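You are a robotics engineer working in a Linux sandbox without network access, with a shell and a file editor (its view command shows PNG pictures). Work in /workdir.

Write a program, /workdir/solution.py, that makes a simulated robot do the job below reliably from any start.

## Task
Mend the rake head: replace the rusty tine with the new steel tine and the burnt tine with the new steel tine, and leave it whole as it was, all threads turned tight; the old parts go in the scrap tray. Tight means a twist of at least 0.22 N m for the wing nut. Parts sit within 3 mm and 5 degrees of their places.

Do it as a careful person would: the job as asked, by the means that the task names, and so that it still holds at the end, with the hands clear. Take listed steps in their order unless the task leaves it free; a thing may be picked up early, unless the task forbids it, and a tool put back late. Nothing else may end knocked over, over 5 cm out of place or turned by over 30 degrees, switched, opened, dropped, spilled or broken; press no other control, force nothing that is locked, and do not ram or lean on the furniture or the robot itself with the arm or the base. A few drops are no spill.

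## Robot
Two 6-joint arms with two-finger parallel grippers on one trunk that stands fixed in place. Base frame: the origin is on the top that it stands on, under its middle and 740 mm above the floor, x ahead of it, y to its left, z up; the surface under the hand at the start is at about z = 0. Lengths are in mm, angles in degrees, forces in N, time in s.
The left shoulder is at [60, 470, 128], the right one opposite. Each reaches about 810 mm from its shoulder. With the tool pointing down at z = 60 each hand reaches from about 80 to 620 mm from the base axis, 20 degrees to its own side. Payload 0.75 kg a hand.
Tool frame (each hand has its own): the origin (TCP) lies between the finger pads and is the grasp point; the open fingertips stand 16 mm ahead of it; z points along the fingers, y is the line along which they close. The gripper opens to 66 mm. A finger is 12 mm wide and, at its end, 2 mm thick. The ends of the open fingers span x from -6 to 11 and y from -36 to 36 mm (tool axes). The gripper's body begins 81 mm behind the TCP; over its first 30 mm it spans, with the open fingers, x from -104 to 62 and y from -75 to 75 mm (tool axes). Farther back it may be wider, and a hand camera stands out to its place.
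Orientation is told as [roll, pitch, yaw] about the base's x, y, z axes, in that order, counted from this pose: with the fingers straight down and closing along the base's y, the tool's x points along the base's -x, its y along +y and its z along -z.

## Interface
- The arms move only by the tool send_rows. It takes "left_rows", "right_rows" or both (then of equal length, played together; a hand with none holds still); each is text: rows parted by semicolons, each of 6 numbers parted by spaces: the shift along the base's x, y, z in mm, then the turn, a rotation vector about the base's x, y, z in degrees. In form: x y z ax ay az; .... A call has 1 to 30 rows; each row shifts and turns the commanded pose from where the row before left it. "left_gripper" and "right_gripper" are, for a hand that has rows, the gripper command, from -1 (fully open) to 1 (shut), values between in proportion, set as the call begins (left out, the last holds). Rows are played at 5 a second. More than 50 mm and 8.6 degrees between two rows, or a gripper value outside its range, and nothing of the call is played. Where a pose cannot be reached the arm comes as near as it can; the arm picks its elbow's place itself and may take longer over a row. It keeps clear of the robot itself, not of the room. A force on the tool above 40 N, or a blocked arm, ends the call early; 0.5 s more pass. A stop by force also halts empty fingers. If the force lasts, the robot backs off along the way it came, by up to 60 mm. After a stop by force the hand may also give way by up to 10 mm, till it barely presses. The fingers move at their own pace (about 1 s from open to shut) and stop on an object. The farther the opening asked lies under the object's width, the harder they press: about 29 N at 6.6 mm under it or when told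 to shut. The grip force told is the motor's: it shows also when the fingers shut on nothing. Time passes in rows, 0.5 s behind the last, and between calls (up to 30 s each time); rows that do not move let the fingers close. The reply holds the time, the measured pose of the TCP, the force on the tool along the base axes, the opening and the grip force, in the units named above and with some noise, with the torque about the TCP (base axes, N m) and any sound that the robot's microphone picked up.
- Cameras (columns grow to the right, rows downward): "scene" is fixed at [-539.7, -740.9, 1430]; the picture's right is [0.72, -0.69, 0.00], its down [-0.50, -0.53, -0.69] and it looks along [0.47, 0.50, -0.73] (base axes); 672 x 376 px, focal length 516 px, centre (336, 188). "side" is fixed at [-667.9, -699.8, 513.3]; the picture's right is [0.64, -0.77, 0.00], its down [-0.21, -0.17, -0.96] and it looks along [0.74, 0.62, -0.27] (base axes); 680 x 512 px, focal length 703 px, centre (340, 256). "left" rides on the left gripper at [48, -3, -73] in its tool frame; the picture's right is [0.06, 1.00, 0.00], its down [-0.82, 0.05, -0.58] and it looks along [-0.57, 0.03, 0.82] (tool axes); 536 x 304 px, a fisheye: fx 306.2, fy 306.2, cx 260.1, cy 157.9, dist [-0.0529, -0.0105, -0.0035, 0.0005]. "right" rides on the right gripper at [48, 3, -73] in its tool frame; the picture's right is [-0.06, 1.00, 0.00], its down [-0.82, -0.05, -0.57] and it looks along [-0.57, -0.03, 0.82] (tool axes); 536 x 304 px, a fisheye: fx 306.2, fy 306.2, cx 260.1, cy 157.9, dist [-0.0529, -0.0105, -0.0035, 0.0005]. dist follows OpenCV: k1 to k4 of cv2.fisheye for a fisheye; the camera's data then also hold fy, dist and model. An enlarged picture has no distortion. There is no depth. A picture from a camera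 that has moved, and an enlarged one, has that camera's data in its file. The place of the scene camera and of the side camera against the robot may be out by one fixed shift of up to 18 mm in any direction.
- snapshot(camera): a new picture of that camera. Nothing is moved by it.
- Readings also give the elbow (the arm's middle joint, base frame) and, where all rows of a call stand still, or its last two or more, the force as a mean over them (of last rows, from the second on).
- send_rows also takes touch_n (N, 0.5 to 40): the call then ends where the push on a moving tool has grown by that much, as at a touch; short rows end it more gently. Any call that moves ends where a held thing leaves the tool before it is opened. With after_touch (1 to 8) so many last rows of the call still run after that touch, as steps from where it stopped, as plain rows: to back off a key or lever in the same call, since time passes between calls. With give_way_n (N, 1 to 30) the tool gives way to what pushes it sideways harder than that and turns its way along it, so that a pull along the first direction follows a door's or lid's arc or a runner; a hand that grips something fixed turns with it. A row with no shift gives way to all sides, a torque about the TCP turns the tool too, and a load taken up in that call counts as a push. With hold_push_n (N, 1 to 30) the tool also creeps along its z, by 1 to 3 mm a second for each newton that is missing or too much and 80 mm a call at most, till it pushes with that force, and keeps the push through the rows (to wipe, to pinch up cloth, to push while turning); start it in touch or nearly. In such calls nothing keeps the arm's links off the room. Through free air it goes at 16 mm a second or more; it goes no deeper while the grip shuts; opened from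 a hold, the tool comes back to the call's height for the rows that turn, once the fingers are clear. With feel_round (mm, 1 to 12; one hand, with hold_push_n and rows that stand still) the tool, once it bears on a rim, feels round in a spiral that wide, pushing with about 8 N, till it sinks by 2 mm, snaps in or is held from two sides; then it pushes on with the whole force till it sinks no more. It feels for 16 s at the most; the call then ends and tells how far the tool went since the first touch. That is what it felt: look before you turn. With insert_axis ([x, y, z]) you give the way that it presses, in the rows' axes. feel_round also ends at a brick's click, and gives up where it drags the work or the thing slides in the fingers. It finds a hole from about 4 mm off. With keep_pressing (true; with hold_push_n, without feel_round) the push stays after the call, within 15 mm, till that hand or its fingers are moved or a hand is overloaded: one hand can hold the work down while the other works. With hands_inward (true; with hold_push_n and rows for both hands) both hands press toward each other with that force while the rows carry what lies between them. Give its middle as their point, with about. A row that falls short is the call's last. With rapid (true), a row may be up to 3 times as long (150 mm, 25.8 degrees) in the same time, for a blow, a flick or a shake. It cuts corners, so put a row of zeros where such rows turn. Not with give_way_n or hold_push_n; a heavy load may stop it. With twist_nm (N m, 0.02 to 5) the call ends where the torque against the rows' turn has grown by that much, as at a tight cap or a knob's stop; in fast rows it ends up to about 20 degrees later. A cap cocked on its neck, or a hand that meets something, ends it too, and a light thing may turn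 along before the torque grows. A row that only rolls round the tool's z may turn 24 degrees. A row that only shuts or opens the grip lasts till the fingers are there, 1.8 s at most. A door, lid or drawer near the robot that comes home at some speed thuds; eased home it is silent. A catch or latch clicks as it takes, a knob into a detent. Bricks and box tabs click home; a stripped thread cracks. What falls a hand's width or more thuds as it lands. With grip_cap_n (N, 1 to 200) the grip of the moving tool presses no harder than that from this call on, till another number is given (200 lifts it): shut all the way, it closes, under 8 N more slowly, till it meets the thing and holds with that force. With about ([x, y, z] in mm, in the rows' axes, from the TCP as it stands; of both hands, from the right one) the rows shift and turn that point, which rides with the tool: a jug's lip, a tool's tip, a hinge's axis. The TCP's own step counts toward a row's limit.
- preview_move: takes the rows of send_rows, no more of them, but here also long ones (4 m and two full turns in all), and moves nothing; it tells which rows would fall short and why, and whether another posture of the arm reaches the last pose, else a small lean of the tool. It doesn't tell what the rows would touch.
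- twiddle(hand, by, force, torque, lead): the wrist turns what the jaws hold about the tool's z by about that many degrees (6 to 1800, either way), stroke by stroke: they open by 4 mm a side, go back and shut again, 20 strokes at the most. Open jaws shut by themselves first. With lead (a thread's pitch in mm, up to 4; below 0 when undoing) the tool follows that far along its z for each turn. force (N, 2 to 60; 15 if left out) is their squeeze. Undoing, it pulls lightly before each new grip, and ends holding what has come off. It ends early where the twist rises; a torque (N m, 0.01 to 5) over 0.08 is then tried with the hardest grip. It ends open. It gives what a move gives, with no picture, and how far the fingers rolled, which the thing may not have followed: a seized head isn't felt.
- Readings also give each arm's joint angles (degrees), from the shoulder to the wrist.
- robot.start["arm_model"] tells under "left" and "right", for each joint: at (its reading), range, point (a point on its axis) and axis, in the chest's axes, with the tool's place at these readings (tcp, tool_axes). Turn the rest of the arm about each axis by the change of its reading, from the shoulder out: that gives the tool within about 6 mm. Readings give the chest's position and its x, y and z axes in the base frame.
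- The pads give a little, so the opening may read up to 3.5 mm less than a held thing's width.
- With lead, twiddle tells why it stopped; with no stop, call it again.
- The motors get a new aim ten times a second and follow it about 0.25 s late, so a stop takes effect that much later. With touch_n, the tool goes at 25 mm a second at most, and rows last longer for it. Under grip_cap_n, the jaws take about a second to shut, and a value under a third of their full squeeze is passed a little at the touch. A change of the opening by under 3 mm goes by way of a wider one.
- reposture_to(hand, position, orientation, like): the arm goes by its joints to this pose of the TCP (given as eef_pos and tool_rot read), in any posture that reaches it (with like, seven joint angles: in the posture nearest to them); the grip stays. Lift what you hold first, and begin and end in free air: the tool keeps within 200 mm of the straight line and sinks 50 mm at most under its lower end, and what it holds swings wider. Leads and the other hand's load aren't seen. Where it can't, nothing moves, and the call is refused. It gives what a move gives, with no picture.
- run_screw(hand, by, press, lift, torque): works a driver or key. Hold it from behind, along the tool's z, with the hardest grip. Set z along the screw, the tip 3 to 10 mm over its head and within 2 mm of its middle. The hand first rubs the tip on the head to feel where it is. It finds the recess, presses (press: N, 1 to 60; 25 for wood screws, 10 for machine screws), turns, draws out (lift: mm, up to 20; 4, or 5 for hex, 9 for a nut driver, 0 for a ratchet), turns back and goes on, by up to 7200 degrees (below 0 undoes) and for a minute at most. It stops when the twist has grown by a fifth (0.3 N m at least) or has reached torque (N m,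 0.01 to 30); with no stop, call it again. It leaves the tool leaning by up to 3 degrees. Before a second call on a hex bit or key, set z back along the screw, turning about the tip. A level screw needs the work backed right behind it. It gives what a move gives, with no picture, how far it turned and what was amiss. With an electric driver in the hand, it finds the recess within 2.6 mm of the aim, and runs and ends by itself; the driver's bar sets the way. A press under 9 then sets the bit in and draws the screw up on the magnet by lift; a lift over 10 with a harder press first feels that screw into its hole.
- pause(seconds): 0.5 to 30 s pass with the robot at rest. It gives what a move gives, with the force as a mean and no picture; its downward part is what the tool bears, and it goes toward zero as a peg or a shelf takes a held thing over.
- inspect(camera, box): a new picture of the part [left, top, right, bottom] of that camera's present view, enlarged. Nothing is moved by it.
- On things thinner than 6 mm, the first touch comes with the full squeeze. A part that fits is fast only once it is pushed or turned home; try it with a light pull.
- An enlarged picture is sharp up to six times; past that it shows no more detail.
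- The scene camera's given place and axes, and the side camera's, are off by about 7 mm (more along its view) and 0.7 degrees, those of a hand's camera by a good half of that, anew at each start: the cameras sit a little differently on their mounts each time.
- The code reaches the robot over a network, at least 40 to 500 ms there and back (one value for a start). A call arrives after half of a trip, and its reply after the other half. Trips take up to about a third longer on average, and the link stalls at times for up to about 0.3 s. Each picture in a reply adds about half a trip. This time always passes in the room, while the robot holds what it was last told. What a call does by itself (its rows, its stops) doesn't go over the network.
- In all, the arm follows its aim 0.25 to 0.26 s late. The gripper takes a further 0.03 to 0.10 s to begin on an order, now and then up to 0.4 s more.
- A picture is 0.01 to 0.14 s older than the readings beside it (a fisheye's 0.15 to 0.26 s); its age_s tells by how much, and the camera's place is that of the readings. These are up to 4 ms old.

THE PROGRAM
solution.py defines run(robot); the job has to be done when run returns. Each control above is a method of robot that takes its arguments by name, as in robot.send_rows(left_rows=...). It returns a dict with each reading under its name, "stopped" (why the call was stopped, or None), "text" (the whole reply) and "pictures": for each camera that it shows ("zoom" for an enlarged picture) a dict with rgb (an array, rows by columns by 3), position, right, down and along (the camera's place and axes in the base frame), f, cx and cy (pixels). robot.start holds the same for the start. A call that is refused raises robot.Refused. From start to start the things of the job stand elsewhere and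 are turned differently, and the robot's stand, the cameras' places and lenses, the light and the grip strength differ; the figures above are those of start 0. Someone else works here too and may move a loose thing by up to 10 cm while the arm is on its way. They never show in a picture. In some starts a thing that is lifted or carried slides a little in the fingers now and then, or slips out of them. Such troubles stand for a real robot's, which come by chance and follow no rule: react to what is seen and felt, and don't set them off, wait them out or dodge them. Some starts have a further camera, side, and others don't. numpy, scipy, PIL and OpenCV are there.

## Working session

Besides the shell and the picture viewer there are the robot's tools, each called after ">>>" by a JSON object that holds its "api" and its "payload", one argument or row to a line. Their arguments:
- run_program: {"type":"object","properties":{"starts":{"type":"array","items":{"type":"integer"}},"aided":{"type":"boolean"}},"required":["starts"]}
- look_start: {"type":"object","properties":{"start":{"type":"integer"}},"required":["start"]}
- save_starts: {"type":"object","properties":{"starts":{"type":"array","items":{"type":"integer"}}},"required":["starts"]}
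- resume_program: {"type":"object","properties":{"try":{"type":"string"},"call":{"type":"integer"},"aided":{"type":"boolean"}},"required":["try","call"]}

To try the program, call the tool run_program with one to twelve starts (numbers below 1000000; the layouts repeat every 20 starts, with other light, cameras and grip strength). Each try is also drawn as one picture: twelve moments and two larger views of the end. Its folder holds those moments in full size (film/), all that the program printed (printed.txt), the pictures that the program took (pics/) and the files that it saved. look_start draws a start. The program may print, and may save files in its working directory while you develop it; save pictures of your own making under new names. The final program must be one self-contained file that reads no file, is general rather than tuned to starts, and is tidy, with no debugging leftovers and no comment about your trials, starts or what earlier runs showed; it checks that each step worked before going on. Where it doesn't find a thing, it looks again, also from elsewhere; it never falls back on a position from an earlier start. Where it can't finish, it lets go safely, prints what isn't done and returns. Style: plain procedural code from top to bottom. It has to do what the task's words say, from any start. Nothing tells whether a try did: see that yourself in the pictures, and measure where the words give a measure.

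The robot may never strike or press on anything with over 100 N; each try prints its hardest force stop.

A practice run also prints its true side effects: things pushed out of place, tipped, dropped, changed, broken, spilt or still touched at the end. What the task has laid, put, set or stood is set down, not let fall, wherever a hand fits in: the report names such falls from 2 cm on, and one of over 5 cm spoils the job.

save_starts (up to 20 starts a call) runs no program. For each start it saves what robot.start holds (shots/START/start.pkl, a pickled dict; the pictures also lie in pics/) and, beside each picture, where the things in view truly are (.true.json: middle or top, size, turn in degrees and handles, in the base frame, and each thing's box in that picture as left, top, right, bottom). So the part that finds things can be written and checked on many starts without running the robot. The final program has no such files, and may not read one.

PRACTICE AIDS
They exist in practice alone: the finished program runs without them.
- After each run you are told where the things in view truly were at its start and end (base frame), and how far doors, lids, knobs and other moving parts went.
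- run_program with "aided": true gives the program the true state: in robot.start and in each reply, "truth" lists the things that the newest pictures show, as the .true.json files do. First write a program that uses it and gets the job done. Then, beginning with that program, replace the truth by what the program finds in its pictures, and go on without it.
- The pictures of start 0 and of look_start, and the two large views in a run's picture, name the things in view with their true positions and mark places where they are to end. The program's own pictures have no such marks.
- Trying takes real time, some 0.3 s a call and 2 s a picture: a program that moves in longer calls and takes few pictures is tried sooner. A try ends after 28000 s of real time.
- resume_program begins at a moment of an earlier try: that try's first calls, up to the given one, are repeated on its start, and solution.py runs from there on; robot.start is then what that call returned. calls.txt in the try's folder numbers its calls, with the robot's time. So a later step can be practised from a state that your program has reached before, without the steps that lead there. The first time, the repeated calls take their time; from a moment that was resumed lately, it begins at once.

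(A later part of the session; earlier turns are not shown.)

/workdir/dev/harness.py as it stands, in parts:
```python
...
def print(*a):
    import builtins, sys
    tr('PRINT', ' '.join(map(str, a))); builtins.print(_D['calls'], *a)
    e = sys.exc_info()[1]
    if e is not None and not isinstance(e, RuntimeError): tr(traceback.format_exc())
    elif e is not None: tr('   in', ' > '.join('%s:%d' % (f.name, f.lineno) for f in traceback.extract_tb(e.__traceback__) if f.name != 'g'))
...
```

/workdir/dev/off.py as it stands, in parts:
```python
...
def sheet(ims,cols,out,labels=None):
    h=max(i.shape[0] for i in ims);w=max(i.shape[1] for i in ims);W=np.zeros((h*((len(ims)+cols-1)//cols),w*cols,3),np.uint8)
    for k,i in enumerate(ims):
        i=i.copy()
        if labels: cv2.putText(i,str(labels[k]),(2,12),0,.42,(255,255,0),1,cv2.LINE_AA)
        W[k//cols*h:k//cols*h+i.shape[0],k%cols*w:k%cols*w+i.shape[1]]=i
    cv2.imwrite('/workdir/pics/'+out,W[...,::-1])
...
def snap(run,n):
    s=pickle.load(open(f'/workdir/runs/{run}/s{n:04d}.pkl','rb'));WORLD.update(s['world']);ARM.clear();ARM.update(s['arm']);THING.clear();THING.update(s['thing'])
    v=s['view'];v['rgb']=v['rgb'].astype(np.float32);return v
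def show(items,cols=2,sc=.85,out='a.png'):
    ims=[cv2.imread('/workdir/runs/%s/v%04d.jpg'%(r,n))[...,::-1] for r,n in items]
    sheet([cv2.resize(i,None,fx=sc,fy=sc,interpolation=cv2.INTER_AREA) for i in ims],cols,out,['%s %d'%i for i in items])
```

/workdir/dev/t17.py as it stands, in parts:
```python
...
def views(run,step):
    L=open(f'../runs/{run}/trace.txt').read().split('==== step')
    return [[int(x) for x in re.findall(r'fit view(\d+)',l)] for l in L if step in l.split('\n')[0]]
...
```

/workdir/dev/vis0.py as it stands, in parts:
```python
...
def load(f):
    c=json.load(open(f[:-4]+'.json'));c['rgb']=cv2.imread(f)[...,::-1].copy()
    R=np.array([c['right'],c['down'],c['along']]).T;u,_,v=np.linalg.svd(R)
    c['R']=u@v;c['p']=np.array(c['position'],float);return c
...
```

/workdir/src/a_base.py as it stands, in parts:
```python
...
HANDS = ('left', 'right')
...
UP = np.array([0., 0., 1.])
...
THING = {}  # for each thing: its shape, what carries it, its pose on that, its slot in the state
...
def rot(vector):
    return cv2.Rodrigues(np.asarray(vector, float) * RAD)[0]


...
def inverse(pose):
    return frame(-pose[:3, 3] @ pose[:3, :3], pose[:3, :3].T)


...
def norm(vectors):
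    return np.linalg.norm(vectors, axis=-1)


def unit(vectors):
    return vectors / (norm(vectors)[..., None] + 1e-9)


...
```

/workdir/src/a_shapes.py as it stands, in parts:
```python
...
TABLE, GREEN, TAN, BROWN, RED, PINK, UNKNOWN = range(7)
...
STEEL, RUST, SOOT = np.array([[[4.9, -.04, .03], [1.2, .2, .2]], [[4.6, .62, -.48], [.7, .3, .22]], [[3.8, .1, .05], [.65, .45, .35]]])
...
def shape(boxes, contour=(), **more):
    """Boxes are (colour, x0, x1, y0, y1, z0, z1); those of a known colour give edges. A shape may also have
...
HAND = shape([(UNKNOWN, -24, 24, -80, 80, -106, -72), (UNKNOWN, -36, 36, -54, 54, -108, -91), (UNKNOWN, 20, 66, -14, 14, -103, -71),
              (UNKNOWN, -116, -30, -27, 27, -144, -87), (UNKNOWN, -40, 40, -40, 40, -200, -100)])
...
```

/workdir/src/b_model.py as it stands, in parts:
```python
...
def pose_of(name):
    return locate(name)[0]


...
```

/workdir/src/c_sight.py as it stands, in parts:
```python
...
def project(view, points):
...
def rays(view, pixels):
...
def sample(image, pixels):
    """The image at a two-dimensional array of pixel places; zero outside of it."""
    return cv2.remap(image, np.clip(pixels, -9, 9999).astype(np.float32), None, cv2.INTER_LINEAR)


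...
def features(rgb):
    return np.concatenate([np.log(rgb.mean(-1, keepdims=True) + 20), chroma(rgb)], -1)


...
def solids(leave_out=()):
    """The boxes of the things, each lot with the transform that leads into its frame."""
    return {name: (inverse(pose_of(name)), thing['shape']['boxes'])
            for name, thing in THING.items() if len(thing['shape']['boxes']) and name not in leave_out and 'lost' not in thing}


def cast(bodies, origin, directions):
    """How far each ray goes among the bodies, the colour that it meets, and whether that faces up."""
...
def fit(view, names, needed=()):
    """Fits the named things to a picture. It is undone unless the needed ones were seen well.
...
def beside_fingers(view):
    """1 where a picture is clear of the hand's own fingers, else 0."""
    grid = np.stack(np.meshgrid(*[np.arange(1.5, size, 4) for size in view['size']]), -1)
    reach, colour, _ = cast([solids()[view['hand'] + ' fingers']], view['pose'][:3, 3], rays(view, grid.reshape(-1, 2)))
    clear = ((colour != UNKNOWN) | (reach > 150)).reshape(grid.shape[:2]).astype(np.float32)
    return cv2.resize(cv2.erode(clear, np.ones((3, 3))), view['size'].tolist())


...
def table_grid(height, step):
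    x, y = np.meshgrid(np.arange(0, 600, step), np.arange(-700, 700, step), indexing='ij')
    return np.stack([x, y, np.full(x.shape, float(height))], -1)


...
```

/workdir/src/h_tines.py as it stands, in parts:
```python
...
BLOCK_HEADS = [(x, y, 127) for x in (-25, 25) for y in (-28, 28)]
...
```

```bash
cd /workdir; sed -n '/step 3 get_tine/,/GAVE UP/p' runs/022_start165/trace.txt | grep -v "realign\|NONE\|rise_clear\|fit view" | awk '$1>29' | cut -c1-150 | head -130
```

```text
 [ 1.2   0.2   0.2 ]] [14]
  31   grip 66 <221.5 246.6 203.7 y-89.4 t0.2> F[ 1.  -1.1  1.3] Tz-0.01 w66.0
  31   grip 66 <255.8 -338.6 291.8 y-2.0 t0.8> F[1.8 0.5 0.5] Tz0.00 w66.0
  31   travel left <160.0 240.0 290.0 y-0.0 t0.0>
  32    = off [-0.78  0.32  0.49 -0.04  0.04  0.07] F[ 1.6 -1.1 -2.6] Tz-0.06 w66.0
  34   travel left <40.0 240.0 290.0 y-0.0 t0.0>
  35    = off [ 1.98 -2.54 -1.09 -0.09 -0.16  0.3 ] F[ 0.7 -0.1  3.5] Tz-0.09 w66.0
  39   travel left <280.0 240.0 290.0 y-0.0 t0.0>
  40    = off [-0.84  3.31 -1.01  0.26  0.21 -0.17] F[-5.5  3.3 -5.8] Tz0.13 w66.0
  42   spot view42 TINE FOUND 0.42 of 6 <314.8 297.1 6.5 y25.0 t87.3> shift [-1.42  0.69  4.55] [ 0.21 -2.87  1.28]
  43   spot view43 TINE FOUND 0.45 of 7 <317.1 223.9 5.4 y22.0 t86.0> shift [-1.71  1.53 -1.01] [ 1.49 -2.8   1.71]
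  44   spot view44 TINE FOUND 0.42 of 7 <219.9 565.1 6.0 y-12.1 t86.7> shift [ 0.96  0.97 -1.12] [ 0.79 -4.42 -0.36]
  45   spot view45 TINE FOUND 0.59 of 7 <315.4 -67.6 21.4 y92.0 t89.8> shift [ 3.24 -2.23  4.37] [-2.71 -0.08 -6.47]
  45   travel left <235.0 230.0 315.0 y-0.0 t0.0>
  46    = off [-1.39  1.41  1.59  0.01 -0.08 -0.03] F[ 1.1  0.7 -4.1] Tz-0.09 w66.0
  49   spot view49 TINE FOUND 0.45 of 6 <330.0 134.9 4.5 y88.2 t85.7> shift [3.24 2.58 1.33] [ 1.82  3.06 -0.28]
  51   spot view51 TINE FOUND 0.36 of 6 <269.3 -135.4 8.0 y-107.1 t82.6> shift [ 4.06 -0.97  0.03] [ 4.94 -0.19 -9.59]
  51  pick_up_tine [left,right] first new tine
  53   grip 28 <233.5 230.9 318.7 y-0.1 t0.6> F[-0.5  1.3 -1.2] Tz-0.07 w28.1
  53   grip 28 <256.3 -340.1 291.7 y-1.6 t1.0> F[2.9 2.2 2.1] Tz0.01 w28.1
  53   fish_out first new tine
  55    grip 54 <233.0 230.4 318.8 y-0.1 t0.6> F[-1.1  2.1 -1.9] Tz0.08 w54.1
  55    grip 54 <256.0 -339.7 291.8 y-1.5 t0.9> F[0.5 1.2 1. ] Tz-0.10 w54.1
  55    travel left <347.6 -15.3 69.1 y-146.1 t45.0>
  55  PRINT trouble: the left hand has no free way
  55     in attempt:2253 > get_tine:2279 > fetch_tine:2051 > pick_up_tine:1974 > grasp_for:1343 > fish_out:1367 > travel:1098 > require:986
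  55  regain_footing
  57   grip 66.00 <234.1 230.4 319.0 y-0.0 t0.7> F[ 0.1  1.6 -0.4] Tz-0.03 w66.0
  60   grip 66.00 <256.2 -340.8 292.4 y-1.8 t0.9> F[-0.8  2.2 -2.4] Tz-0.16 w66.0
  61  pick_up_tine [left,right] first new tine
  63   grip 28 <233.3 230.1 318.9 y-0.1 t0.7> F[ 1.2 -3.3  1.6] Tz0.06 w28.1
  63   grip 28 <256.7 -341.7 292.4 y-1.9 t1.0> F[ 1.3  0.8 -0.5] Tz0.09 w28.1
  63   fish_out first new tine
  65    grip 54 <233.6 230.4 318.7 y-0.1 t0.6> F[ 2.2 -4.2  2.5] Tz0.02 w54.1
  65    grip 54 <256.2 -341.4 292.6 y-1.8 t0.8> F[ 0.2  0.1 -1.2] Tz-0.03 w54.1
  65  PRINT trouble: a part lies out of reach
  65     in attempt:2253 > get_tine:2279 > fetch_tine:2051 > pick_up_tine:1974 > grasp_for:1343 > fish_out:1364 > expect:1284 > require:986
  65  regain_footing
  67   grip 66.00 <233.9 231.1 318.6 y-0.1 t0.6> F[ 0.7 -1.5  1.6] Tz-0.01 w66.0
  70   grip 66.00 <256.8 -342.2 293.3 y-1.9 t1.0> F[0.5 0.4 1.2] Tz0.01 w66.0
  71  find_again first new tine [[ 4.9  -0.04  0.03]
 [ 1.2   0.2   0.2 ]] [14]
  73   grip 66 <233.5 231.5 319.0 y-0.1 t0.5> F[-0.2  0.8 -0.9] Tz-0.04 w66.0
  73   grip 66 <256.8 -342.2 293.3 y-1.9 t1.1> F[0.6 1.  1.7] Tz-0.01 w66.0
  73   travel left <260.0 340.0 290.0 y-0.0 t0.0>
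  74    = off [-1.45 -2.14  3.99  0.08 -0.33 -0.19] F[ 3.2 -4.1  4.3] Tz0.10 w66.0
  74   travel right <260.0 -60.0 290.0 y-0.0 t0.0>
  75    = off [ 0.83 -0.99  0.39 -0.01  0.12 -0.35] F[ -4.4 -11.3  -7.2] Tz0.07 w66.0
  77   spot view77 TINE FOUND 0.55 of 7 <339.3 -158.2 -3.2 y-176.0 t89.9> shift [-4.66 10.55  8.74] [-2.38 -1.44 -1.48]
  78   spot view78 TINE FOUND 0.45 of 7 <279.3 -310.6 3.1 y-73.6 t86.6> shift [-6.69  3.83 -1.07] [-5.67  2.37 10.52]
  79   spot view79 TINE FOUND 0.50 of 7 <216.2 303.8 6.5 y4.5 t86.7> shift [-2.98  0.54  0.38] [ 0.84 -2.59  0.2 ]
  80   spot view80 TINE FOUND 0.44 of 7 <214.6 300.7 4.7 y-21.1 t85.1> shift [-1.77  1.6  -3.1 ] [ 1.56 -2.15 -2.34]
  80   travel right <120.0 -60.0 290.0 y-0.0 t0.0>
  81    = off [ 0.65  0.66 -1.03 -0.14  0.26  0.29] F[ 3.3 10.3  5.4] Tz0.09 w66.0
  83   spot view83 TINE FOUND 0.60 of 7 <200.5 -316.2 5.2 y77.2 t89.4> shift [-2.1   1.88  1.89] [-3.12  1.59 -2.48]
  84   spot view84 TINE FOUND 0.60 of 7 <201.5 -316.6 2.4 y68.1 t88.2> shift [-1.1   2.76  0.46] [-1.23 -0.56 -1.91]
  85   spot view85 TINE FOUND 0.52 of 7 <233.4 372.7 -0.4 y-98.6 t89.5> shift [ 0.06  0.05 -0.36] [-1.67 -0.88  0.92]
  85  pick_up_tine [left,right] first new tine
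  87   grip 28 <257.7 337.6 292.2 y-0.4 t0.2> F[-0.5 -1.   0.2] Tz0.07 w28.1
  87   grip 28 <120.2 -60.2 289.7 y0.3 t0.5> F[ 0.4 -5.3 -4.6] Tz0.09 w28.1
  87   fish_out first new tine
  89    grip 54 <257.9 337.8 291.7 y-0.6 t0.2> F[ 3.4 -3.7  5.4] Tz0.08 w54.1
  89    grip 54 <120.3 -59.3 289.8 y0.2 t0.5> F[0.5 4.9 3.4] Tz0.04 w54.1
  89    travel right <200.9 -283.8 63.5 y91.0 t0.0>
  90     = off [-1.27  2.06 -0.04 -0.34  0.05  0.08] F[0.  2.2 3. ] Tz-0.10 w54.1
  91     spot view91 TINE FOUND 0.56 of 2 <201.2 -314.1 -0.8 y96.3 t89.5> shift [ 0.    3.26 -2.37] [ 2.42 -0.14 -1.95]
  91    settle r<200.6 -281.3 32.3 y91.0 t0.0> [ 2.8  0.  11. ] 1.20
  94     = off [-0.08 -0.28  1.73  0.51 -0.18 -0.07] F[-0.1 -2.9 -2.4] Tz0.07 w54.1
  94    move r<200.6 -281.3 10.3 y91.0 t0.0> speed=4
  95      STOP stopped in row 7 (right hand): the force on the tool passed its limit at 47 N (the readings are from after the
  95     = off [-0.43  0.58 11.05  0.57 -0.58 -0.32] F[-0.3  1.   0.7] Tz-0.01 w56.9
  97    grip 0 <200.1 -282.1 21.2 y90.9 t0.6> F[-0.5 -0.6  0.5] Tz-0.03 w3.6
  97    move r<199.4 -282.2 91.2 y90.9 t0.6> speed=7
  98     = off [-2.87 -4.12 -2.37 -0.8   0.96  0.03] F[ 0.8  0.  -6.9] Tz0.07 w3.6
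  98    lower_and_release right
  98     travel right <90.0 -250.0 130.0 y90.0 t0.0>
  99      = off [ 0.92 -3.54 -3.54 -0.4   0.51 -0.15] F[ 0.6 -2.2 -6.8] Tz0.14 w3.6
  99     move r<90.0 -250.0 20.0 y90.0 t0.0> speed=5 touch_n=15
 100       STOP stopped in row 23 (right hand): the force on the tool changed by as much as was asked; the commanded pose now 
 100      = off [-1.72 -1.22  2.34 -0.46 -0.08  0.1 ] F[-0.8  0.5 -0.4] Tz-0.01 w3.6
 102     grip 66 <87.7 -250.7 22.4 y89.9 t0.4> F[-1.1 -0.3  1.2] Tz-0.11 w66.0
 102  PRINT trouble: a part had to be moved into the open
 102     in attempt:2253 > get_tine:2279 > fetch_tine:2051 > pick_up_tine:1974 > grasp_for:1344 > require:986
 102  regain_footing
 104   grip 66.00 <257.2 339.1 290.3 y-0.3 t0.0> F[ 0.7 -2.1  1.2] Tz0.01 w66.0
 107   grip 66.00 <87.8 -250.6 22.3 y89.9 t0.4> F[-0.7 -1.6  3.1] Tz-0.08 w65.8
 107   move r<87.8 -250.6 57.3 y89.9 t0.4> speed=7
 108    = off [ 1.04  0.2  -1.05 -0.04 -0.19  0.12] F[ 0.  -0.8 -4. ] Tz0.00 w66.0
 109  find_again first new tine [[ 4.9  -0.04  0.03]
 [ 1.2   0.2   0.2 ]] [14]
 111   grip 66 <257.0 339.1 290.7 y-0.3 t0.1> F[ 0.2 -0.4 -0.5] Tz0.04 w66.0
 111   grip 66 <88.9 -250.2 56.6 y90.0 t0.3> F[-0.1 -1.1 -1. ] Tz-0.07 w66.0
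 111   travel right <20.0 -280.0 290.0 y-0.0 t0.0>
 112    = off [-0.51 -1.87 -1.31 -0.37 -0.07 -0.14] F[ 2.9 -4.3 -5. ] Tz0.11 w66.0
 114   spot view114 TINE FOUND 0.62 of 4 <88.7 -281.3 9.1 y-70.6 t88.2> shift [-3.69 -1.69  9.53] [-4.28 -0.32  4.92]
 115   spot view115 TINE FOUND 0.61 of 7 <88.1 -281.3 9.8 y-69.8 t87.6> shift [ 0.52 -0.7  -0.05] [-0.65  0.33  1.51]
 116   spot view116 TINE FOUND 0.60 of 7 <173.3 -185.4 1.7 y-77.7 t88.2> shift [1.53 2.57 0.11] [-2.25  1.32 -5.02]
 117  pick_up_tine [left,right] first new tine
 119   grip 28 <257.2 339.4 290.7 y-0.5 t0.2> F[ 1.6 -2.5  1.4] Tz0.01 w28.1
 119   grip 28 <17.8 -283.5 289.0 y-0.3 t0.4> F[-0.5 -1.8 -3.1] Tz0.07 w28.1
 119   travel right <88.2 -273.5 82.0 y89.5 t0.0>
 120    = off [-0.85  0.64 -0.6   0.08 -0.17  0.2 ] F[-1.7  0.6  2.5] Tz-0.11 w28.1
 121    spot view121 TINE FOUND 0.49 of 3 <91.4 -287.0 5.3 y-113.3 t87.3> shift [-2.86  4.54  0.88] [ 5.12 -0.56 -0.  ]
 121   settle r<91.5 -279.2 41.1 y89.5 t0.0> [ 2.8  0.  11. ] 1
 122    = off [ 0.26 -0.62  1.18  0.04 -0.18  0.34] F[-0.4  0.1  3.1] Tz-0.15 w28.1
 123    spot view123 TINE FOUND 0.51 of 3 <90.3 -289.1 2.9 y-103.4 t88.4> shift [1.42 2.42 2.  ] [-1.23 -0.58  0.  ]
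 123   settle r<90.2 -281.3 21.7 y90.2 t0.0> [ 2.8  0.  11. ] 1
 124  PRINT trouble: a hand met something
 124     in attempt:2253 > get_tine:2279 > fetch_tine:2051 > pick_up_tine:1980 > settle:1024 > require:986
 124  regain_footing
 126   grip 44.10 <257.0 339.4 290.7 y-0.5 t0.1> F[ 2.2 -0.7  0.7] Tz-0.05 w43.9
 129   grip 44.10 <91.1 -280.9 22.0 y90.3 t0.4> F[-0.6 -1.2  1.3] Tz-0.05 w43.7
 129   move r<91.1 -280.9 57.0 y90.3 t0.4> speed=7
 130    = off [ 0.55  2.75  0.2   0.29 -0.06  0.14] F[-0.9  1.4 -4.6] Tz-0.02 w43.7
 131  pick_up_tine [left,right] first new tine
 133   grip 28 <256.5 339.5 290.6 y-0.5 t0.1> F[ 1.3 -0.8 -1.2] Tz0.06 w28.1
 133   grip 28 <91.5 -278.0 57.5 y90.2 t0.7> F[-0.9 -1.4 -0.5] Tz-0.05 w27.8
 133   travel right <90.1 -256.7 69.3 y-89.8 t25.0>
 134    = off [ 0.82 -0.68 -1.48 -0.15 -0.22  0.14] F[ 0.4 -5.  -0.5] Tz0.10 w27.8
 135  PRINT trouble: a tine is not where it lay
 135     in attempt:2253 > get_tine:2279 > fetch_tine:2051 > pick_up_tine:1979 > expect:1284 > require:986
 135  regain_footing
 137   grip 44.10 <256.5 339.6 290.7 y-0.5 t0.2> F[ 0.7 -1.9  1.7] Tz0.03 w43.9
 140   grip 43.80 <91.0 -256.9 68.2 y-89.9 t25.3> F[ 0.4  3.2 -1.6] Tz0.14 w43.7
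 140   move r<91.0 -256.9 103.2 y-89.9 t25.3> speed=7
 141    = off [0.19 1.71 2.34 0.4  0.04 0.2 ] F[-0.1  1.2 -3.3] Tz-0.06 w43.7
 142  find_again first new tine [[ 4.9  -0.04  0.03]
 [ 1.2   0.2   0.2 ]] [14]
 144   grip 66 <256.3 339.6 290.6 y-0.5 t0.3> F[ 0.2 -2.1  1. ] Tz0.05 w66.0
 144   grip 66 <91.5 -254.8 105.5 y-89.6 t24.8> F[-0.8  0.   0.6] Tz-0.04 w65.8
```

```bash
cd /workdir/dev; cat > t51.py <<'EOF'
from off import *
import os
D=[]
for run in sorted(os.listdir('/workdir/runs')):
    if run[:3] not in('017','019','022') or not os.path.exists(f'/workdir/runs/{run}/log.pkl'): continue
    L=pickle.load(open(f'/workdir/runs/{run}/log.pkl','rb'))
    for e in L:
        f=f'/workdir/runs/{run}/s{e["n"]:04d}.pkl'
        if e['name'] not in('snapshot','inspect') or not os.path.exists(f) or 'truth' not in e['r']: continue
        T=[t for t in e['r']['truth'] if 'centre' in t and ('tine' in t['name'] or 'nut' in t['name']) and t['centre'][2]<40]
        s=pickle.load(open(f,'rb'));v=s['view']
        lost=[n for n,t in s['thing'].items() if 'lost' in t]
        D.append(dict(run=run,n=e['n'],zoom=e['name']=='inspect',truth=T,eye=v['pose'][:3,3],lost=lost,width=e['r'].get(v['hand']+'_gripper_width')))
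pickle.dump(D,open('/tmp/views.pkl','wb'))
import collections
print(collections.Counter((d['run'],d['zoom']) for d in D if d['lost'] and d['lost']!=['strip'] and d['eye'][2]>250))
print([d for d in D if d['truth']][5])
EOF
python3 t51.py; python3 -c "
from off import *
show([('022_start165',33),('022_start165',36),('022_start165',47),('022_start174',92),('022_start174',[n for n in range(94,110) if snap('022_start174',n)['dist'] is not None][0]) if 0 else ('022_start174',92)][:4],out='b.png',sc=.75)"; sed -n '/step 3 get_nut/,/END/p' ../runs/022_start174/trace.txt | grep "travel\|spot" | cut -c1-120 | head -60
```

```text
Counter({('019_start147', True): 103, ('022_start174', True): 83, ('022_start160', True): 74, ('019_start145', False): 66, ('019_start146', True): 46, ('019_start147', False): 43, ('022_start164', True): 42, ('019_start140', False): 33, ('019_start140', True): 32, ('022_start174', False): 29, ('022_start160', False): 27, ('022_start165', True): 27, ('019_start146', False): 20, ('022_start164', False): 15, ('019_start145', True): 14, ('022_start165', False): 8, ('017_start104', False): 2, ('017_start104', True): 1, ('017_start107', False): 1, ('017_start107', True): 1})
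{'run': '017_start100', 'n': 109, 'zoom': False, 'truth': [{'name': 'wing nut', 'centre': [102.0, -149.0, 11.0], 'size': [40.0, 17.0, 21.0], 'yaw': 150.0, 'tilt': 0, 'foot_top_z': [0.0, 21.0]}], 'eye': array([343.12, 135.08, 230.91]), 'lost': [], 'width': None}
  90   travel left <140.0 260.0 290.0 y-0.0 t0.0>
  93   spot view93 NUT NONE 0.36 of 30 <383.0 179.6 25.9 y-92.8 t9.0> shift [-9.32  5.6  -4.94] [  2.44  -8.71 -15.49]
  94   spot view94 NUT NONE 0.38 of 30 <421.1 89.8 12.6 y-31.8 t58.9> shift [ 0.29 -3.34 -0.66] [ 1.33  1.   10.59]
  94   travel left <20.0 260.0 290.0 y-0.0 t0.0>
  97   spot view97 NUT NONE 0.27 of 30 <205.0 398.4 14.5 y-29.6 t65.3> shift [-1.8   4.01 -0.97] [-0.68 -5.34 -0.88]
  98   spot view98 NUT FOUND 0.43 of 30 <534.8 560.1 16.5 y-3.1 t56.1> shift [-4.37  2.56 -0.4 ] [-1.54  4.02  9.46]
  98   travel left <260.0 260.0 290.0 y-0.0 t0.0>
 101   spot view101 NUT NONE 0.44 of 31 <535.4 560.4 16.2 y-3.1 t55.6> shift [-0.09  0.35  0.68] [-0.1   0.62  0.13]
 102   spot view102 NUT NONE 0.39 of 30 <208.9 519.9 21.9 y179.6 t1.9> shift [ 2.2  -1.46 -0.93] [ 0.78 -1.69 -2.63]
 103   spot view103 NUT NONE 0.33 of 30 <208.9 586.1 15.7 y-0.3 t1.5> shift [ 2.88 -5.97  5.35] [ 0.24  1.5  -5.76]
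 104   spot view104 NUT NONE 0.26 of 30 <311.1 595.1 14.1 y48.2 t5.0> shift [6.71 3.04 6.93] [-4.11  2.91 15.18]
 104   travel left <235.0 230.0 315.0 y-0.0 t0.0>
 107   spot view107 NUT NONE 0.29 of 30 <324.8 249.1 24.4 y40.8 t3.6> shift [-7.31 -2.55 -3.41] [-1.65 -3.17 -2.58]
 108   spot view108 NUT NONE 0.32 of 30 <237.6 505.9 89.6 y-3.3 t1.9> shift [ 4.01 -0.85  1.39] [-1.42 -1.3  14.89]
 109   spot view109 NUT NONE 0.40 of 30 <323.2 -13.2 10.9 y135.0 t57.6> shift [0.29 0.9  2.8 ] [-8.1   2.82  0.44]
 110   spot view110 NUT NONE 0.29 of 30 <335.3 595.6 10.6 y-173.8 t65.4> shift [ 3.74  4.36 -2.68] [ 8.41 -4.63 -7.  ]
 110   travel left <235.0 120.0 315.0 y-0.0 t0.0>
 113   spot view113 NUT NONE 0.35 of 30 <393.4 173.5 19.4 y90.6 t6.9> shift [6.29 3.24 1.57] [ 0.39 -6.85 -6.97]
 114   spot view114 NUT FOUND 0.42 of 30 <239.8 520.3 83.3 y174.2 t6.1> shift [0.39 8.1  7.72] [ 4.56 -4.1   4.37]
 115   spot view115 NUT FOUND 0.42 of 31 <239.9 519.7 83.7 y174.2 t7.3> shift [ 0.14  0.57 -0.45] [ 0.49 -1.1  -0.03]
 116   spot view116 NUT FOUND 0.43 of 31 <215.4 616.9 11.2 y9.8 t86.1> shift [-2.7  -0.86  6.86] [  2.96   5.84 -17.8 ]
 116   travel left <260.0 400.0 315.0 y-0.0 t0.0>
 119   spot view119 NUT NONE 0.44 of 31 <216.0 616.6 11.7 y6.5 t87.1> shift [-0.16 -0.63  0.5 ] [ 2.69  0.78 -0.21]
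 120   spot view120 NUT NONE 0.37 of 30 <271.2 440.7 20.7 y-90.2 t6.2> shift [ 3.23 -1.24  0.31] [0.21 6.21 2.06]
 121   spot view121 NUT NONE 0.30 of 30 <330.5 86.4 17.6 y92.8 t53.7> shift [-0.7   2.21 -9.07] [-0.36  6.27 -0.38]
 122   spot view122 NUT NONE 0.26 of 30 <292.2 546.4 81.9 y-90.2 t63.6> shift [ 1.02 -4.46 -0.66] [-3.06 -3.6  -3.36]
 122   travel left <280.0 300.0 315.0 y-90.0 t0.0>
 125   spot view125 NUT NONE 0.36 of 30 <318.8 191.5 21.9 y-140.0 t8.6> shift [ 8.15 -3.25 -0.94] [-0.67 -8.59 -6.66]
 126   spot view126 NUT NONE 0.35 of 30 <378.2 41.9 9.0 y146.0 t56.5> shift [ 1.28 -3.11  4.71] [10.61  4.32 -2.41]
 126   travel left <280.0 250.0 315.0 y90.0 t0.0>
 129   spot view129 NUT NONE 0.39 of 30 <286.9 427.5 5.4 y0.1 t88.8> shift [ 1.63 -4.73 -3.55] [-5.74  0.77  4.06]
 130   spot view130 NUT NONE 0.37 of 30 <231.5 497.8 90.3 y-173.3 t4.6> shift [2.16 3.21 0.7 ] [ 4.59 -0.75 -7.38]
 131   spot view131 NUT NONE 0.37 of 30 <304.5 518.0 81.0 y-0.1 t4.9> shift [-4.39 -9.42  9.99] [ 1.11 -4.76 -2.95]
 132   spot view132 NUT NONE 0.35 of 30 <225.7 637.6 0.5 y166.0 t88.7> shift [ 4.76 11.02 -1.72] [-1.07 -1.76 -5.53]
 132   travel left <330.0 250.0 315.0 y180.0 t0.0>
 136   spot view136 NUT NONE 0.37 of 30 <321.2 185.1 19.1 y-140.0 t9.6> shift [7.72 2.12 1.85] [ 0.3  -9.63 -1.74]
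 137   spot view137 NUT FOUND 0.51 of 30 <263.7 -230.2 15.6 y2.8 t7.3> shift [-5.83  1.43  5.44] [ 6.74  2.81 -3.87]
 138   spot view138 NUT FOUND 0.52 of 31 <263.5 -231.3 14.6 y2.7 t7.4> shift [ 0.2  -1.03  1.08] [-0.05  0.35  0.09]
 139   spot view139 NUT NONE 0.48 of 31 <329.9 -224.5 19.3 y-179.8 t6.2> shift [-0.18 -1.74  1.68] [-0.41  0.48  0.95]
 139   travel right <235.0 -230.0 315.0 y-0.0 t0.0>
 142   spot view142 NUT NONE 0.27 of 30 <390.4 207.0 18.1 y137.9 t89.0> shift [-12.    -5.62   0.91] [ 1.07 -1.71 19.28]
 143   spot view143 NUT NONE 0.36 of 30 <347.5 102.7 14.8 y78.5 t47.0> shift [-3.52  0.33  1.39] [  1.44  13.41 -13.87]
 144   spot view144 NUT NONE 0.31 of 30 <335.9 -3.2 11.0 y-170.0 t65.7> shift [1.39 1.03 0.67] [12.88 -4.27 -6.32]
 144   travel left <260.0 340.0 290.0 y-0.0 t0.0>
 145   travel right <235.0 -120.0 315.0 y-0.0 t0.0>
 148   spot view148 NUT NONE 0.20 of 30 <361.4 177.5 12.3 y124.4 t57.0> shift [ 0.16 -0.31  0.06] [ -1.9    2.76 -16.14]
 149   spot view149 NUT NONE 0.36 of 30 <329.6 104.0 20.2 y138.9 t3.9> shift [ 4.9  -0.84  0.79] [  0.12  -3.86 -10.83]
 150   spot view150 NUT NONE 0.36 of 30 <341.4 118.2 5.8 y-42.2 t86.0> shift [ 1.27 -4.54 -8.6 ] [3.74 2.89 3.24]
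 150   travel right <260.0 -400.0 315.0 y-0.0 t0.0>
 153   spot view153 NUT NONE 0.20 of 30 <369.3 -574.0 22.2 y165.7 t7.2> shift [ 0.02  9.76 -1.25] [  4.7   -5.49 -10.13]
 153   travel right <280.0 -300.0 315.0 y90.0 t0.0>
 156   spot view156 NUT NONE 0.36 of 30 <345.1 175.7 6.1 y83.9 t56.1> shift [ 7.52 -4.65 -0.2 ] [ 0.68  3.97 -5.17]
 157   spot view157 NUT NONE 0.35 of 30 <421.3 118.1 11.8 y165.7 t87.7> shift [-4.21 -2.08 -2.41] [-2.04  3.7  19.39]
 158   spot view158 NUT NONE 0.26 of 30 <570.9 387.9 11.7 y-32.3 t62.9> shift [-1.63  0.27  4.39] [ 3.3  -2.83 -1.21]
 158   travel right <280.0 -250.0 315.0 y-90.0 t0.0>
 161   spot view161 NUT NONE 0.30 of 30 <245.3 -251.5 5.9 y0.3 t86.7> shift [ 2.1   1.6  -1.77] [  2.32   4.64 -10.97]
 162   spot view162 NUT FOUND 0.47 of 30 <331.4 -253.2 19.2 y-0.5 t6.4> shift [ 9.55 -0.49  1.81] [ 1.22 -6.29 -1.01]
 163   spot view163 NUT NONE 0.36 of 31 <338.8 -880.0 3.5 y-14.9 t86.3> shift [5.84 2.09 3.79] [-0.71  4.39 11.36]
 163   travel right <330.0 -250.0 315.0 y-180.0 t0.0>
 167   spot view167 NUT FOUND 0.42 of 30 <310.5 219.7 17.3 y159.1 t85.2> shift [-9.61 -0.87 10.93] [ 0.43  5.17 18.7 ]
```

View /workdir/pics/b.png

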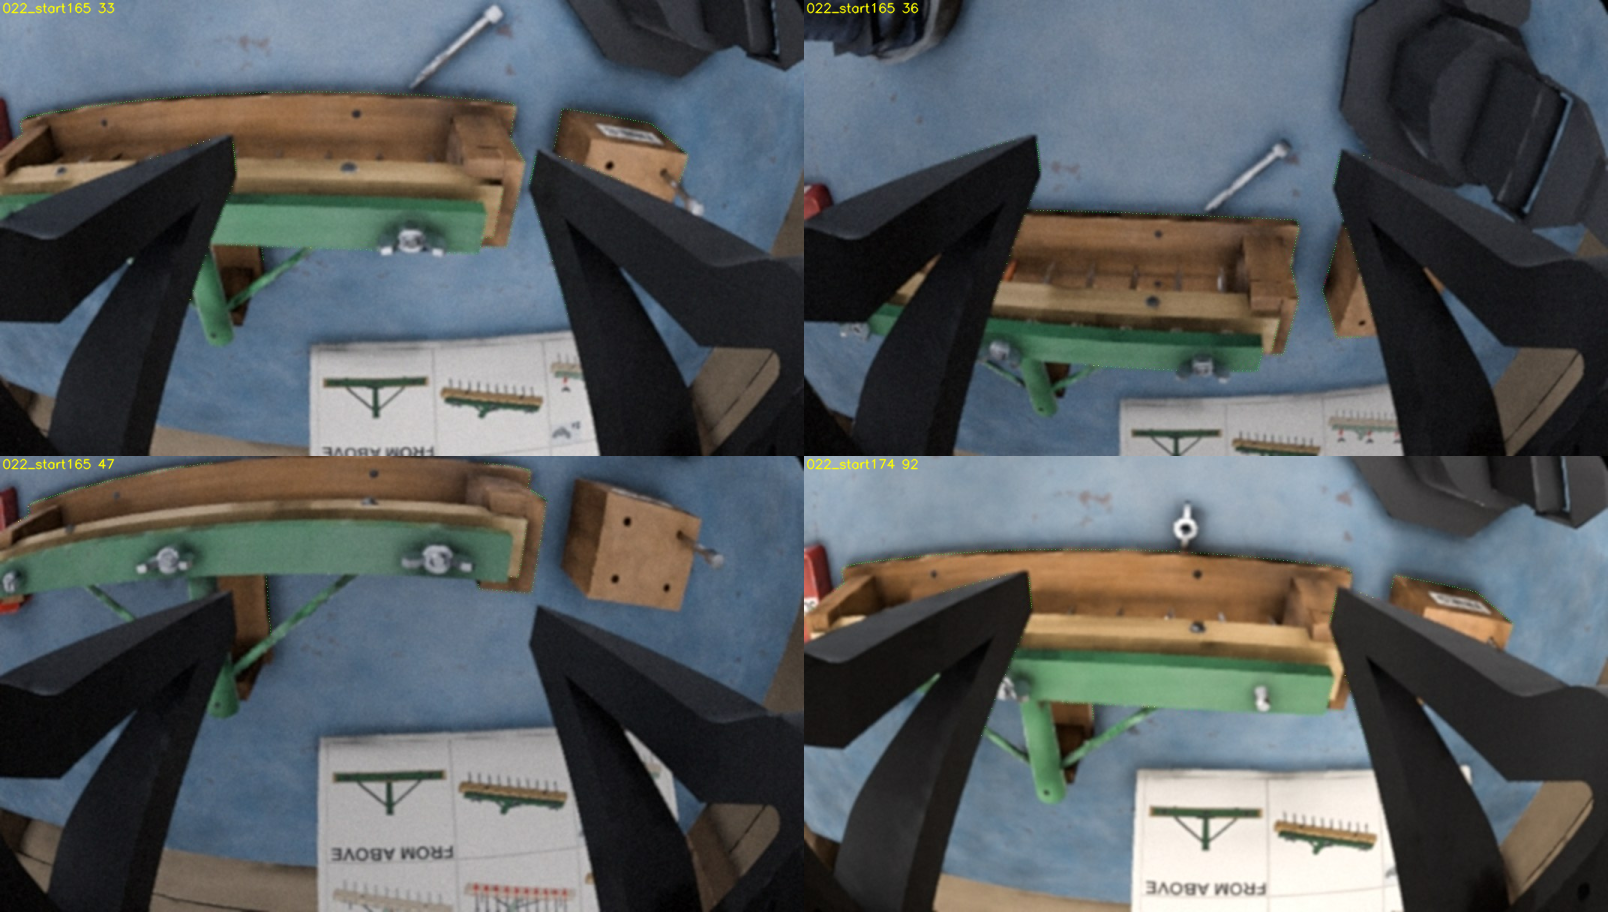

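```bash
cd /workdir/dev; cat > t52.py <<'EOF'
from off import *
import off,os
D=[d for d in pickle.load(open('/tmp/views.pkl','rb')) if not d['zoom'] and d['eye'][2]>250 and [n for n in d['lost'] if n!='strip']]
def surfaces(view):
    grid = np.stack(np.meshgrid(*[np.arange(.5, size, 2) for size in view['size']]), -1)
    directions, eye = rays(view, grid.reshape(-1, 2)), view['pose'][:3, 3]
    bodies=list(solids([view['hand'] + ' body']).values())
    if 'block' in THING: bodies.append((inverse(pose_of('block')),np.array([(UNKNOWN,x-9,x+9,y-9,y+9,72,z+3) for x,y,z in BLOCK_HEADS],float)))
    reach, colour, level = cast(bodies, eye, directions)
    heights = np.where(level & (colour != UNKNOWN), eye[2] + reach.clip(max=999) * directions[:, 2], -99)
    return cv2.resize(heights.reshape(grid.shape[:2]).astype(np.float32), view['size'].tolist(), interpolation=cv2.INTER_NEAREST)
if __name__=='__main__':
  out=[]
  for d in D[int(sys.argv[1])::2]:
    v=snap(d['run'],d['n'])
    for h in HANDS: THING[h+' body']['shape']=HAND
    if 'stand' in THING: fit(v,[n for n in ('stand','rake','block','strip') if n in solids()])
    name=[n for n in d['lost'] if n!='strip'][-1]
    out.append(dict(d,view={k:v[k] for k in ('f','centre','dist','size','hand','pose')},rgb=v['rgb'].astype(np.uint8),heights=surfaces(v).astype(np.int16),clear=beside_fingers(v)>.5,name=name,last=pose_of(name)[:3,3],
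      known={n:pose_of(n)[:3,3] for n in THING if n!=name and 'lost' not in THING[n]}))
  pickle.dump(out,open('/tmp/wide%s.pkl'%sys.argv[1],'wb'));print(len(out))
EOF
export OMP_NUM_THREADS=1 OPENBLAS_NUM_THREADS=1; time (python3 t52.py 0 & python3 t52.py 1; wait)
```

```text
122
122
real	6m40.628s
user	12m44.289s
sys	0m17.295s
```

```bash
cd /workdir/dev; cat > t53.py <<'EOF'
from off import *
W=pickle.load(open('/tmp/wide0.pkl','rb'))+pickle.load(open('/tmp/wide1.pkl','rb'))
W.sort(key=lambda w:(w['run'],w['n']))
def kind(n): return 'wing nut' if n[0]=='nut' else n if n in('rusty tine','burnt tine') else 'steel tine'
TINT={'wing nut':STEEL,'steel tine':STEEL,'rusty tine':RUST,'burnt tine':SOOT}
def view_(w): return dict(w['view'],rgb=w['rgb'].astype(np.float32))
def truths(w):
    k=kind(w['name']);return [np.array(t['centre']) for t in w['truth'] if t['name']==k and all(norm(np.array(t['centre'])[:2]-p[:2])>15 for n,p in w['known'].items() if n[0]=='nut')]
def evid(w,k):
    v=view_(w);tint=TINT[k]
    plain = features(cv2.medianBlur(w['rgb'], 31).astype(np.float32))
    feature = features(cv2.GaussianBlur(v['rgb'], None, .8))
    odd = (norm(feature - plain) > .2) & (norm((feature - tint[0]) / tint[1]) < 1)
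    return odd,plain,feature
if __name__=='__main__':
    ims=[];lab=[];seen={}
    for w in W:
        for t in truths(w):
            key=(w['run'],tuple((t//10).tolist()));p=project(w['view'],t)
            if (p<12).any() or (p>w['view']['size']-12).any(): continue
            seen[key]=seen.get(key,0)+1
            if seen[key]>2: continue
            odd,_,_=evid(w,kind(w['name']));c=lambda im:cv2.resize(cv2.getRectSubPix(im,(100,100),tuple(p.tolist())),None,fx=1.25,fy=1.25)
            m=np.dstack([odd*255,odd*255*(w['heights']>-50),(w['heights']>-50)*90*w['clear']]).astype(np.uint8)
            ims.append(np.hstack([c(w['rgb']),c(m)]));lab.append('%s %d %s'%(w['run'][-3:],w['n'],kind(w['name'])[:5]))
    print(len(ims));sheet(ims[:48],6,'a.png',lab)
EOF
time python3 t53.py
```

```text
37
real	0m3.115s
user	0m2.842s
sys	0m0.421s
```

View /workdir/pics/a.png

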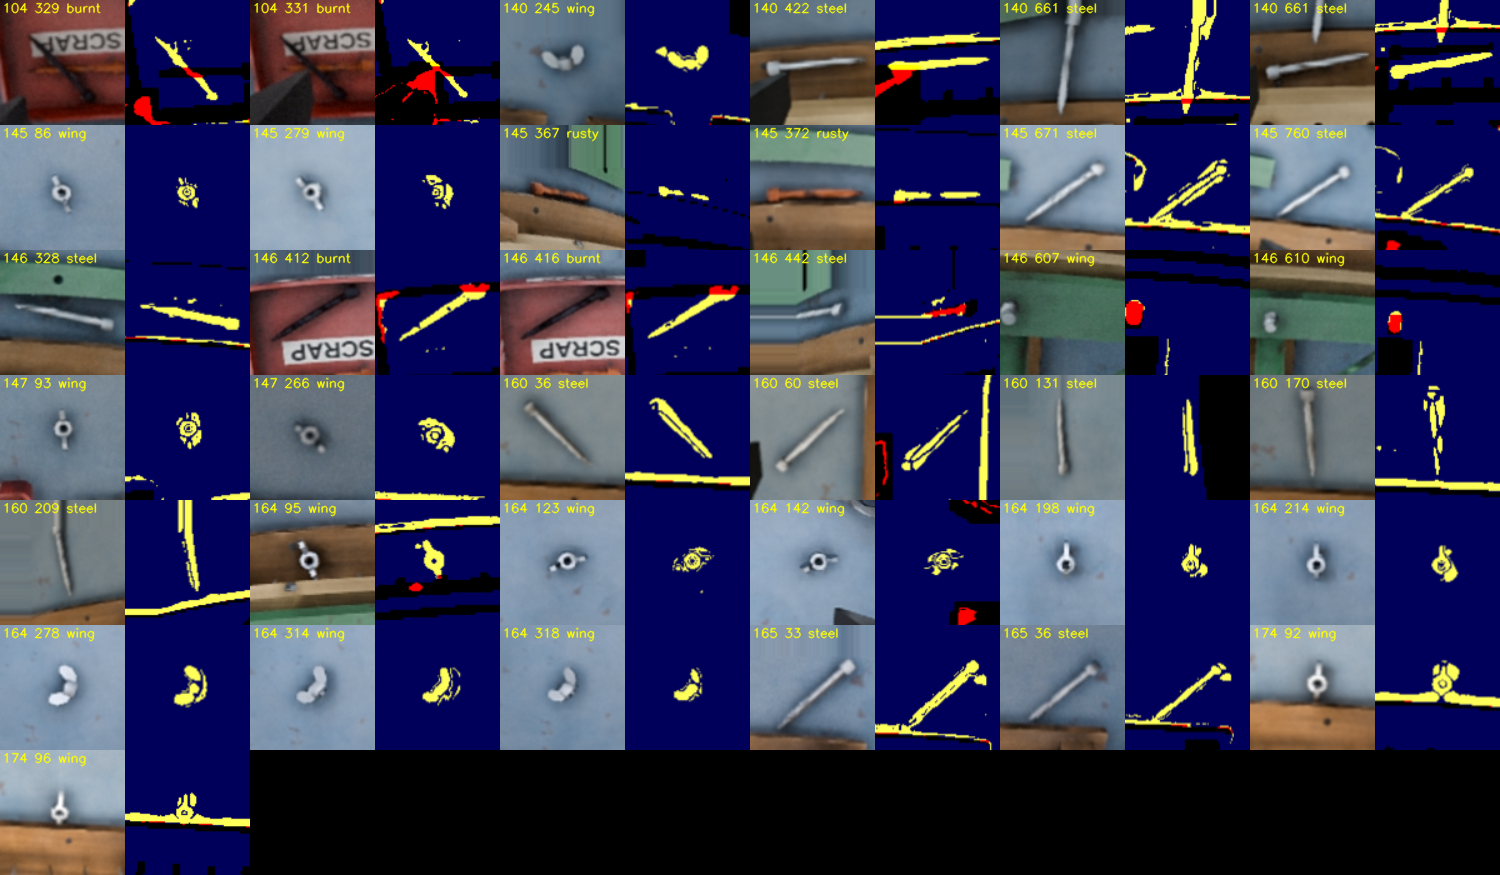

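```bash
cd /workdir/dev; cat > t54.py <<'EOF'
from t53 import *
import itertools
def tintness(rgb,k):
    l=np.log(rgb+10)
    return -l.max(-1) if k=='burnt tine' else 1.5*l[...,0]-l[...,1]-.5*l[...,2] if k=='rusty tine' else l.min(-1)
def kernels(foot,step,gap_,wide,wt):
    L,Wd=foot;half=int(np.hypot(L,Wd)+gap_+wide)//step+1
    cells=np.stack(np.meshgrid(*[np.arange(-half,half+1)*step]*2,[0],indexing='ij'),-1)[:,:,0];out=[]
    for yaw in range(0,180,6 if L>30 else 20):
        o=(np.abs(cells@rot(UP*yaw))[...,:2]-[Wd,L]).max(-1);inner=(.5-o/step).clip(0,1);ring=(o>gap_)&(o<gap_+wide)
        out.append((yaw,(inner/inner.sum()-wt*ring/ring.sum()).astype(np.float32)))
    return out
def evidence(w,k,sat=.3,size=21,tintlim=1.3,erode=5):
    rgb=cv2.GaussianBlur(w['rgb'].astype(np.float32),None,.8);tint=TINT[k]
    hat=cv2.morphologyEx(tintness(rgb,k),cv2.MORPH_TOPHAT,cv2.getStructuringElement(cv2.MORPH_ELLIPSE,(size,size)))
    return (hat/sat-.25).clip(0,1)*(norm((features(rgb)-tint[0])/tint[1])<tintlim)
def peaks(w,k,level=4,step=2,wt=1.,erode=5,**kw):
    h=w['heights'].astype(np.float32);K=np.ones((erode,erode))
    flat=(cv2.dilate(h,K)-cv2.erode(h,K)<3)&(np.abs(h-level)<15)&w['clear']
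    e=evidence(w,k,**kw);G=table_grid(level+6,step);px=project(w['view'],G)
    E=sample((e*flat).astype(np.float32),px)
    S=np.array([cv2.filter2D(E,-1,K,borderType=cv2.BORDER_CONSTANT) for y,K in KER[k=='wing nut',wt]]).max(0)
    S*=unit(w['view']['pose'][:3,3]-G)[...,2]>.62
    out=[]
    for _ in range(4):
        i,j=np.unravel_index(S.argmax(),S.shape);out.append((float(S[i,j]),G[i,j]));S[norm(G-G[i,j])<45]=0
    return out
KER={(n,wt):kernels((15,5) if n else (44,3),2,(9 if n else 5),8,wt) for n in(0,1) for wt in(1.,2.)}
if __name__=='__main__':
    R=[]
    for w in W[int(sys.argv[1])::2]:
        k=kind(w['name']);T=[np.array(t['centre']) for t in w['truth']];mine=truths(w);P=peaks(w,k,wt=2.)
        for t in mine:
            p=project(w['view'],t).astype(int)
            if (p>5).all() and (p<w['view']['size']-5).all() and w['clear'][p[1],p[0]] and -5<w['heights'][p[1],p[0]]<20:
                R.append(('T',k,w['run'],w['n'],max([0]+[s for s,g in P if norm((g-t)[:2])<30]),t,unit(w['view']['pose'][:3,3]-t)[2]))
        R+=[('F',k,w['run'],w['n'],s,g,0) for s,g in P if all(norm((g-t)[:2])>45 for t in T)]
    pickle.dump(R,open('/tmp/r%s.pkl'%sys.argv[1],'wb'))
EOF
cat > t55.py <<'EOF'
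from t53 import *
R=pickle.load(open('/tmp/r0.pkl','rb'))+pickle.load(open('/tmp/r1.pkl','rb'));I={(w['run'],w['n']):w for w in W};ims=[];lab=[]
for k in TINT:
    print(k,len([w for w in W if kind(w['name'])==k]),'true',' '.join('%.2f(%s:%d,%.1f)'%(r[4],r[2][-3:],r[3],r[6]) for r in sorted([r for r in R if r[:2]==('T',k)],key=lambda r:r[4])))
    F=sorted([r for r in R if r[:2]==('F',k)],key=lambda r:-r[4]);print('   false',' '.join('%.2f'%r[4] for r in F[:30]))
    for r in F[:24 if k in('wing nut','steel tine') else 12]:
        w=I[r[2:4]];ims.append(cv2.resize(cv2.getRectSubPix(w['rgb'],(100,100),tuple(project(w['view'],r[5]).tolist())),None,fx=1.25,fy=1.25));lab.append('%.2f %s %d'%(r[4],r[2][-3:],r[3]))
sheet(ims,12,'a.png',lab)
EOF
export OMP_NUM_THREADS=1 OPENBLAS_NUM_THREADS=1; time (python3 t54.py 0 & python3 t54.py 1; wait); python3 t55.py
```

```text
wing nut 66 true 0.00(146:634,0.8) 0.00(146:662,0.6) 0.00(174:245,0.5) 0.00(146:640,0.8) 0.00(146:676,0.7) 0.00(174:155,0.5) 0.51(146:667,0.7) 0.53(174:235,0.7) 0.54(164:142,0.9) 0.58(174:128,1.0) 0.61(147:266,1.0) 0.62(174:147,0.7) 0.64(164:123,1.0) 0.64(145:86,1.0) 0.67(147:93,1.0) 0.69(145:279,0.9) 0.70(164:198,0.9) 0.71(164:214,1.0) 0.72(164:218,0.9) 0.73(174:218,1.0) 0.75(146:653,0.9) 0.76(174:213,0.9) 0.77(174:124,1.0) 0.80(174:92,1.0) 0.82(174:188,0.9) 0.84(174:96,0.9) 0.86(164:95,0.9) 0.90(164:278,1.0) 0.91(140:245,0.9) 0.96(164:314,1.0) 0.96(164:318,0.9)
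   false 1.00 0.99 0.93 0.89 0.89 0.87 0.87 0.86 0.86 0.84 0.84 0.84 0.83 0.83 0.82 0.82 0.80 0.80 0.80 0.80 0.79 0.79 0.78 0.77 0.77 0.77 0.77 0.76 0.76 0.76
steel tine 96 true 0.00(160:314,0.6) 0.50(160:240,1.0) 0.54(145:896,0.9) 0.63(160:36,0.9) 0.69(160:209,0.7) 0.74(146:328,1.0) 0.74(160:245,0.9) 0.76(165:82,0.7) 0.80(160:60,0.9) 0.81(160:170,0.9) 0.82(160:131,0.7) 0.83(140:422,0.9) 0.83(145:671,1.0) 0.86(140:661,1.0) 0.87(165:33,1.0) 0.90(145:760,0.9) 0.91(145:805,0.6) 0.92(160:284,0.8) 0.92(145:876,0.8) 0.93(140:661,0.9) 0.95(165:36,0.9)
   false 0.88 0.86 0.86 0.86 0.84 0.83 0.83 0.82 0.82 0.81 0.76 0.74 0.74 0.69 0.68 0.66 0.65 0.63 0.60 0.59 0.57 0.56 0.55 0.55 0.55 0.54 0.54 0.53 0.52 0.51
rusty tine 46 true 0.34(145:458,0.8) 0.36(145:416,0.8) 0.36(145:374,0.8) 0.37(145:398,0.7) 0.48(145:426,0.8) 0.50(145:396,0.7) 0.51(145:384,0.8) 0.55(145:468,0.8) 0.57(145:480,0.7) 0.60(145:438,0.7) 0.65(145:440,0.7) 0.67(145:466,0.7) 0.68(145:424,0.7) 0.68(145:482,0.7) 0.71(145:451,0.8) 0.72(145:367,0.8) 0.72(145:409,0.8) 0.72(145:414,0.9) 0.81(145:456,0.9) 0.85(145:372,0.9)
   false 0.79 0.76 0.74 0.55 0.54 0.54 0.43 0.42 0.41 0.41 0.41 0.41 0.41 0.41 0.40 0.39 0.39 0.39 0.39 0.39 0.39 0.39 0.39 0.39 0.38 0.37 0.37 0.37 0.37 0.36
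burnt tine 36 true 0.00(104:329,0.9) 0.84(146:416,1.0) 0.88(146:412,1.0)
   false 0.92 0.91 0.90 0.89 0.86 0.86 0.86 0.86 0.85 0.85 0.84 0.83 0.81 0.81 0.80 0.78 0.77 0.77 0.77 0.76 0.76 0.76 0.75 0.74 0.73 0.72 0.71 0.71 0.70 0.70
real	0m51.043s
user	1m37.664s
sys	0m2.303s
```

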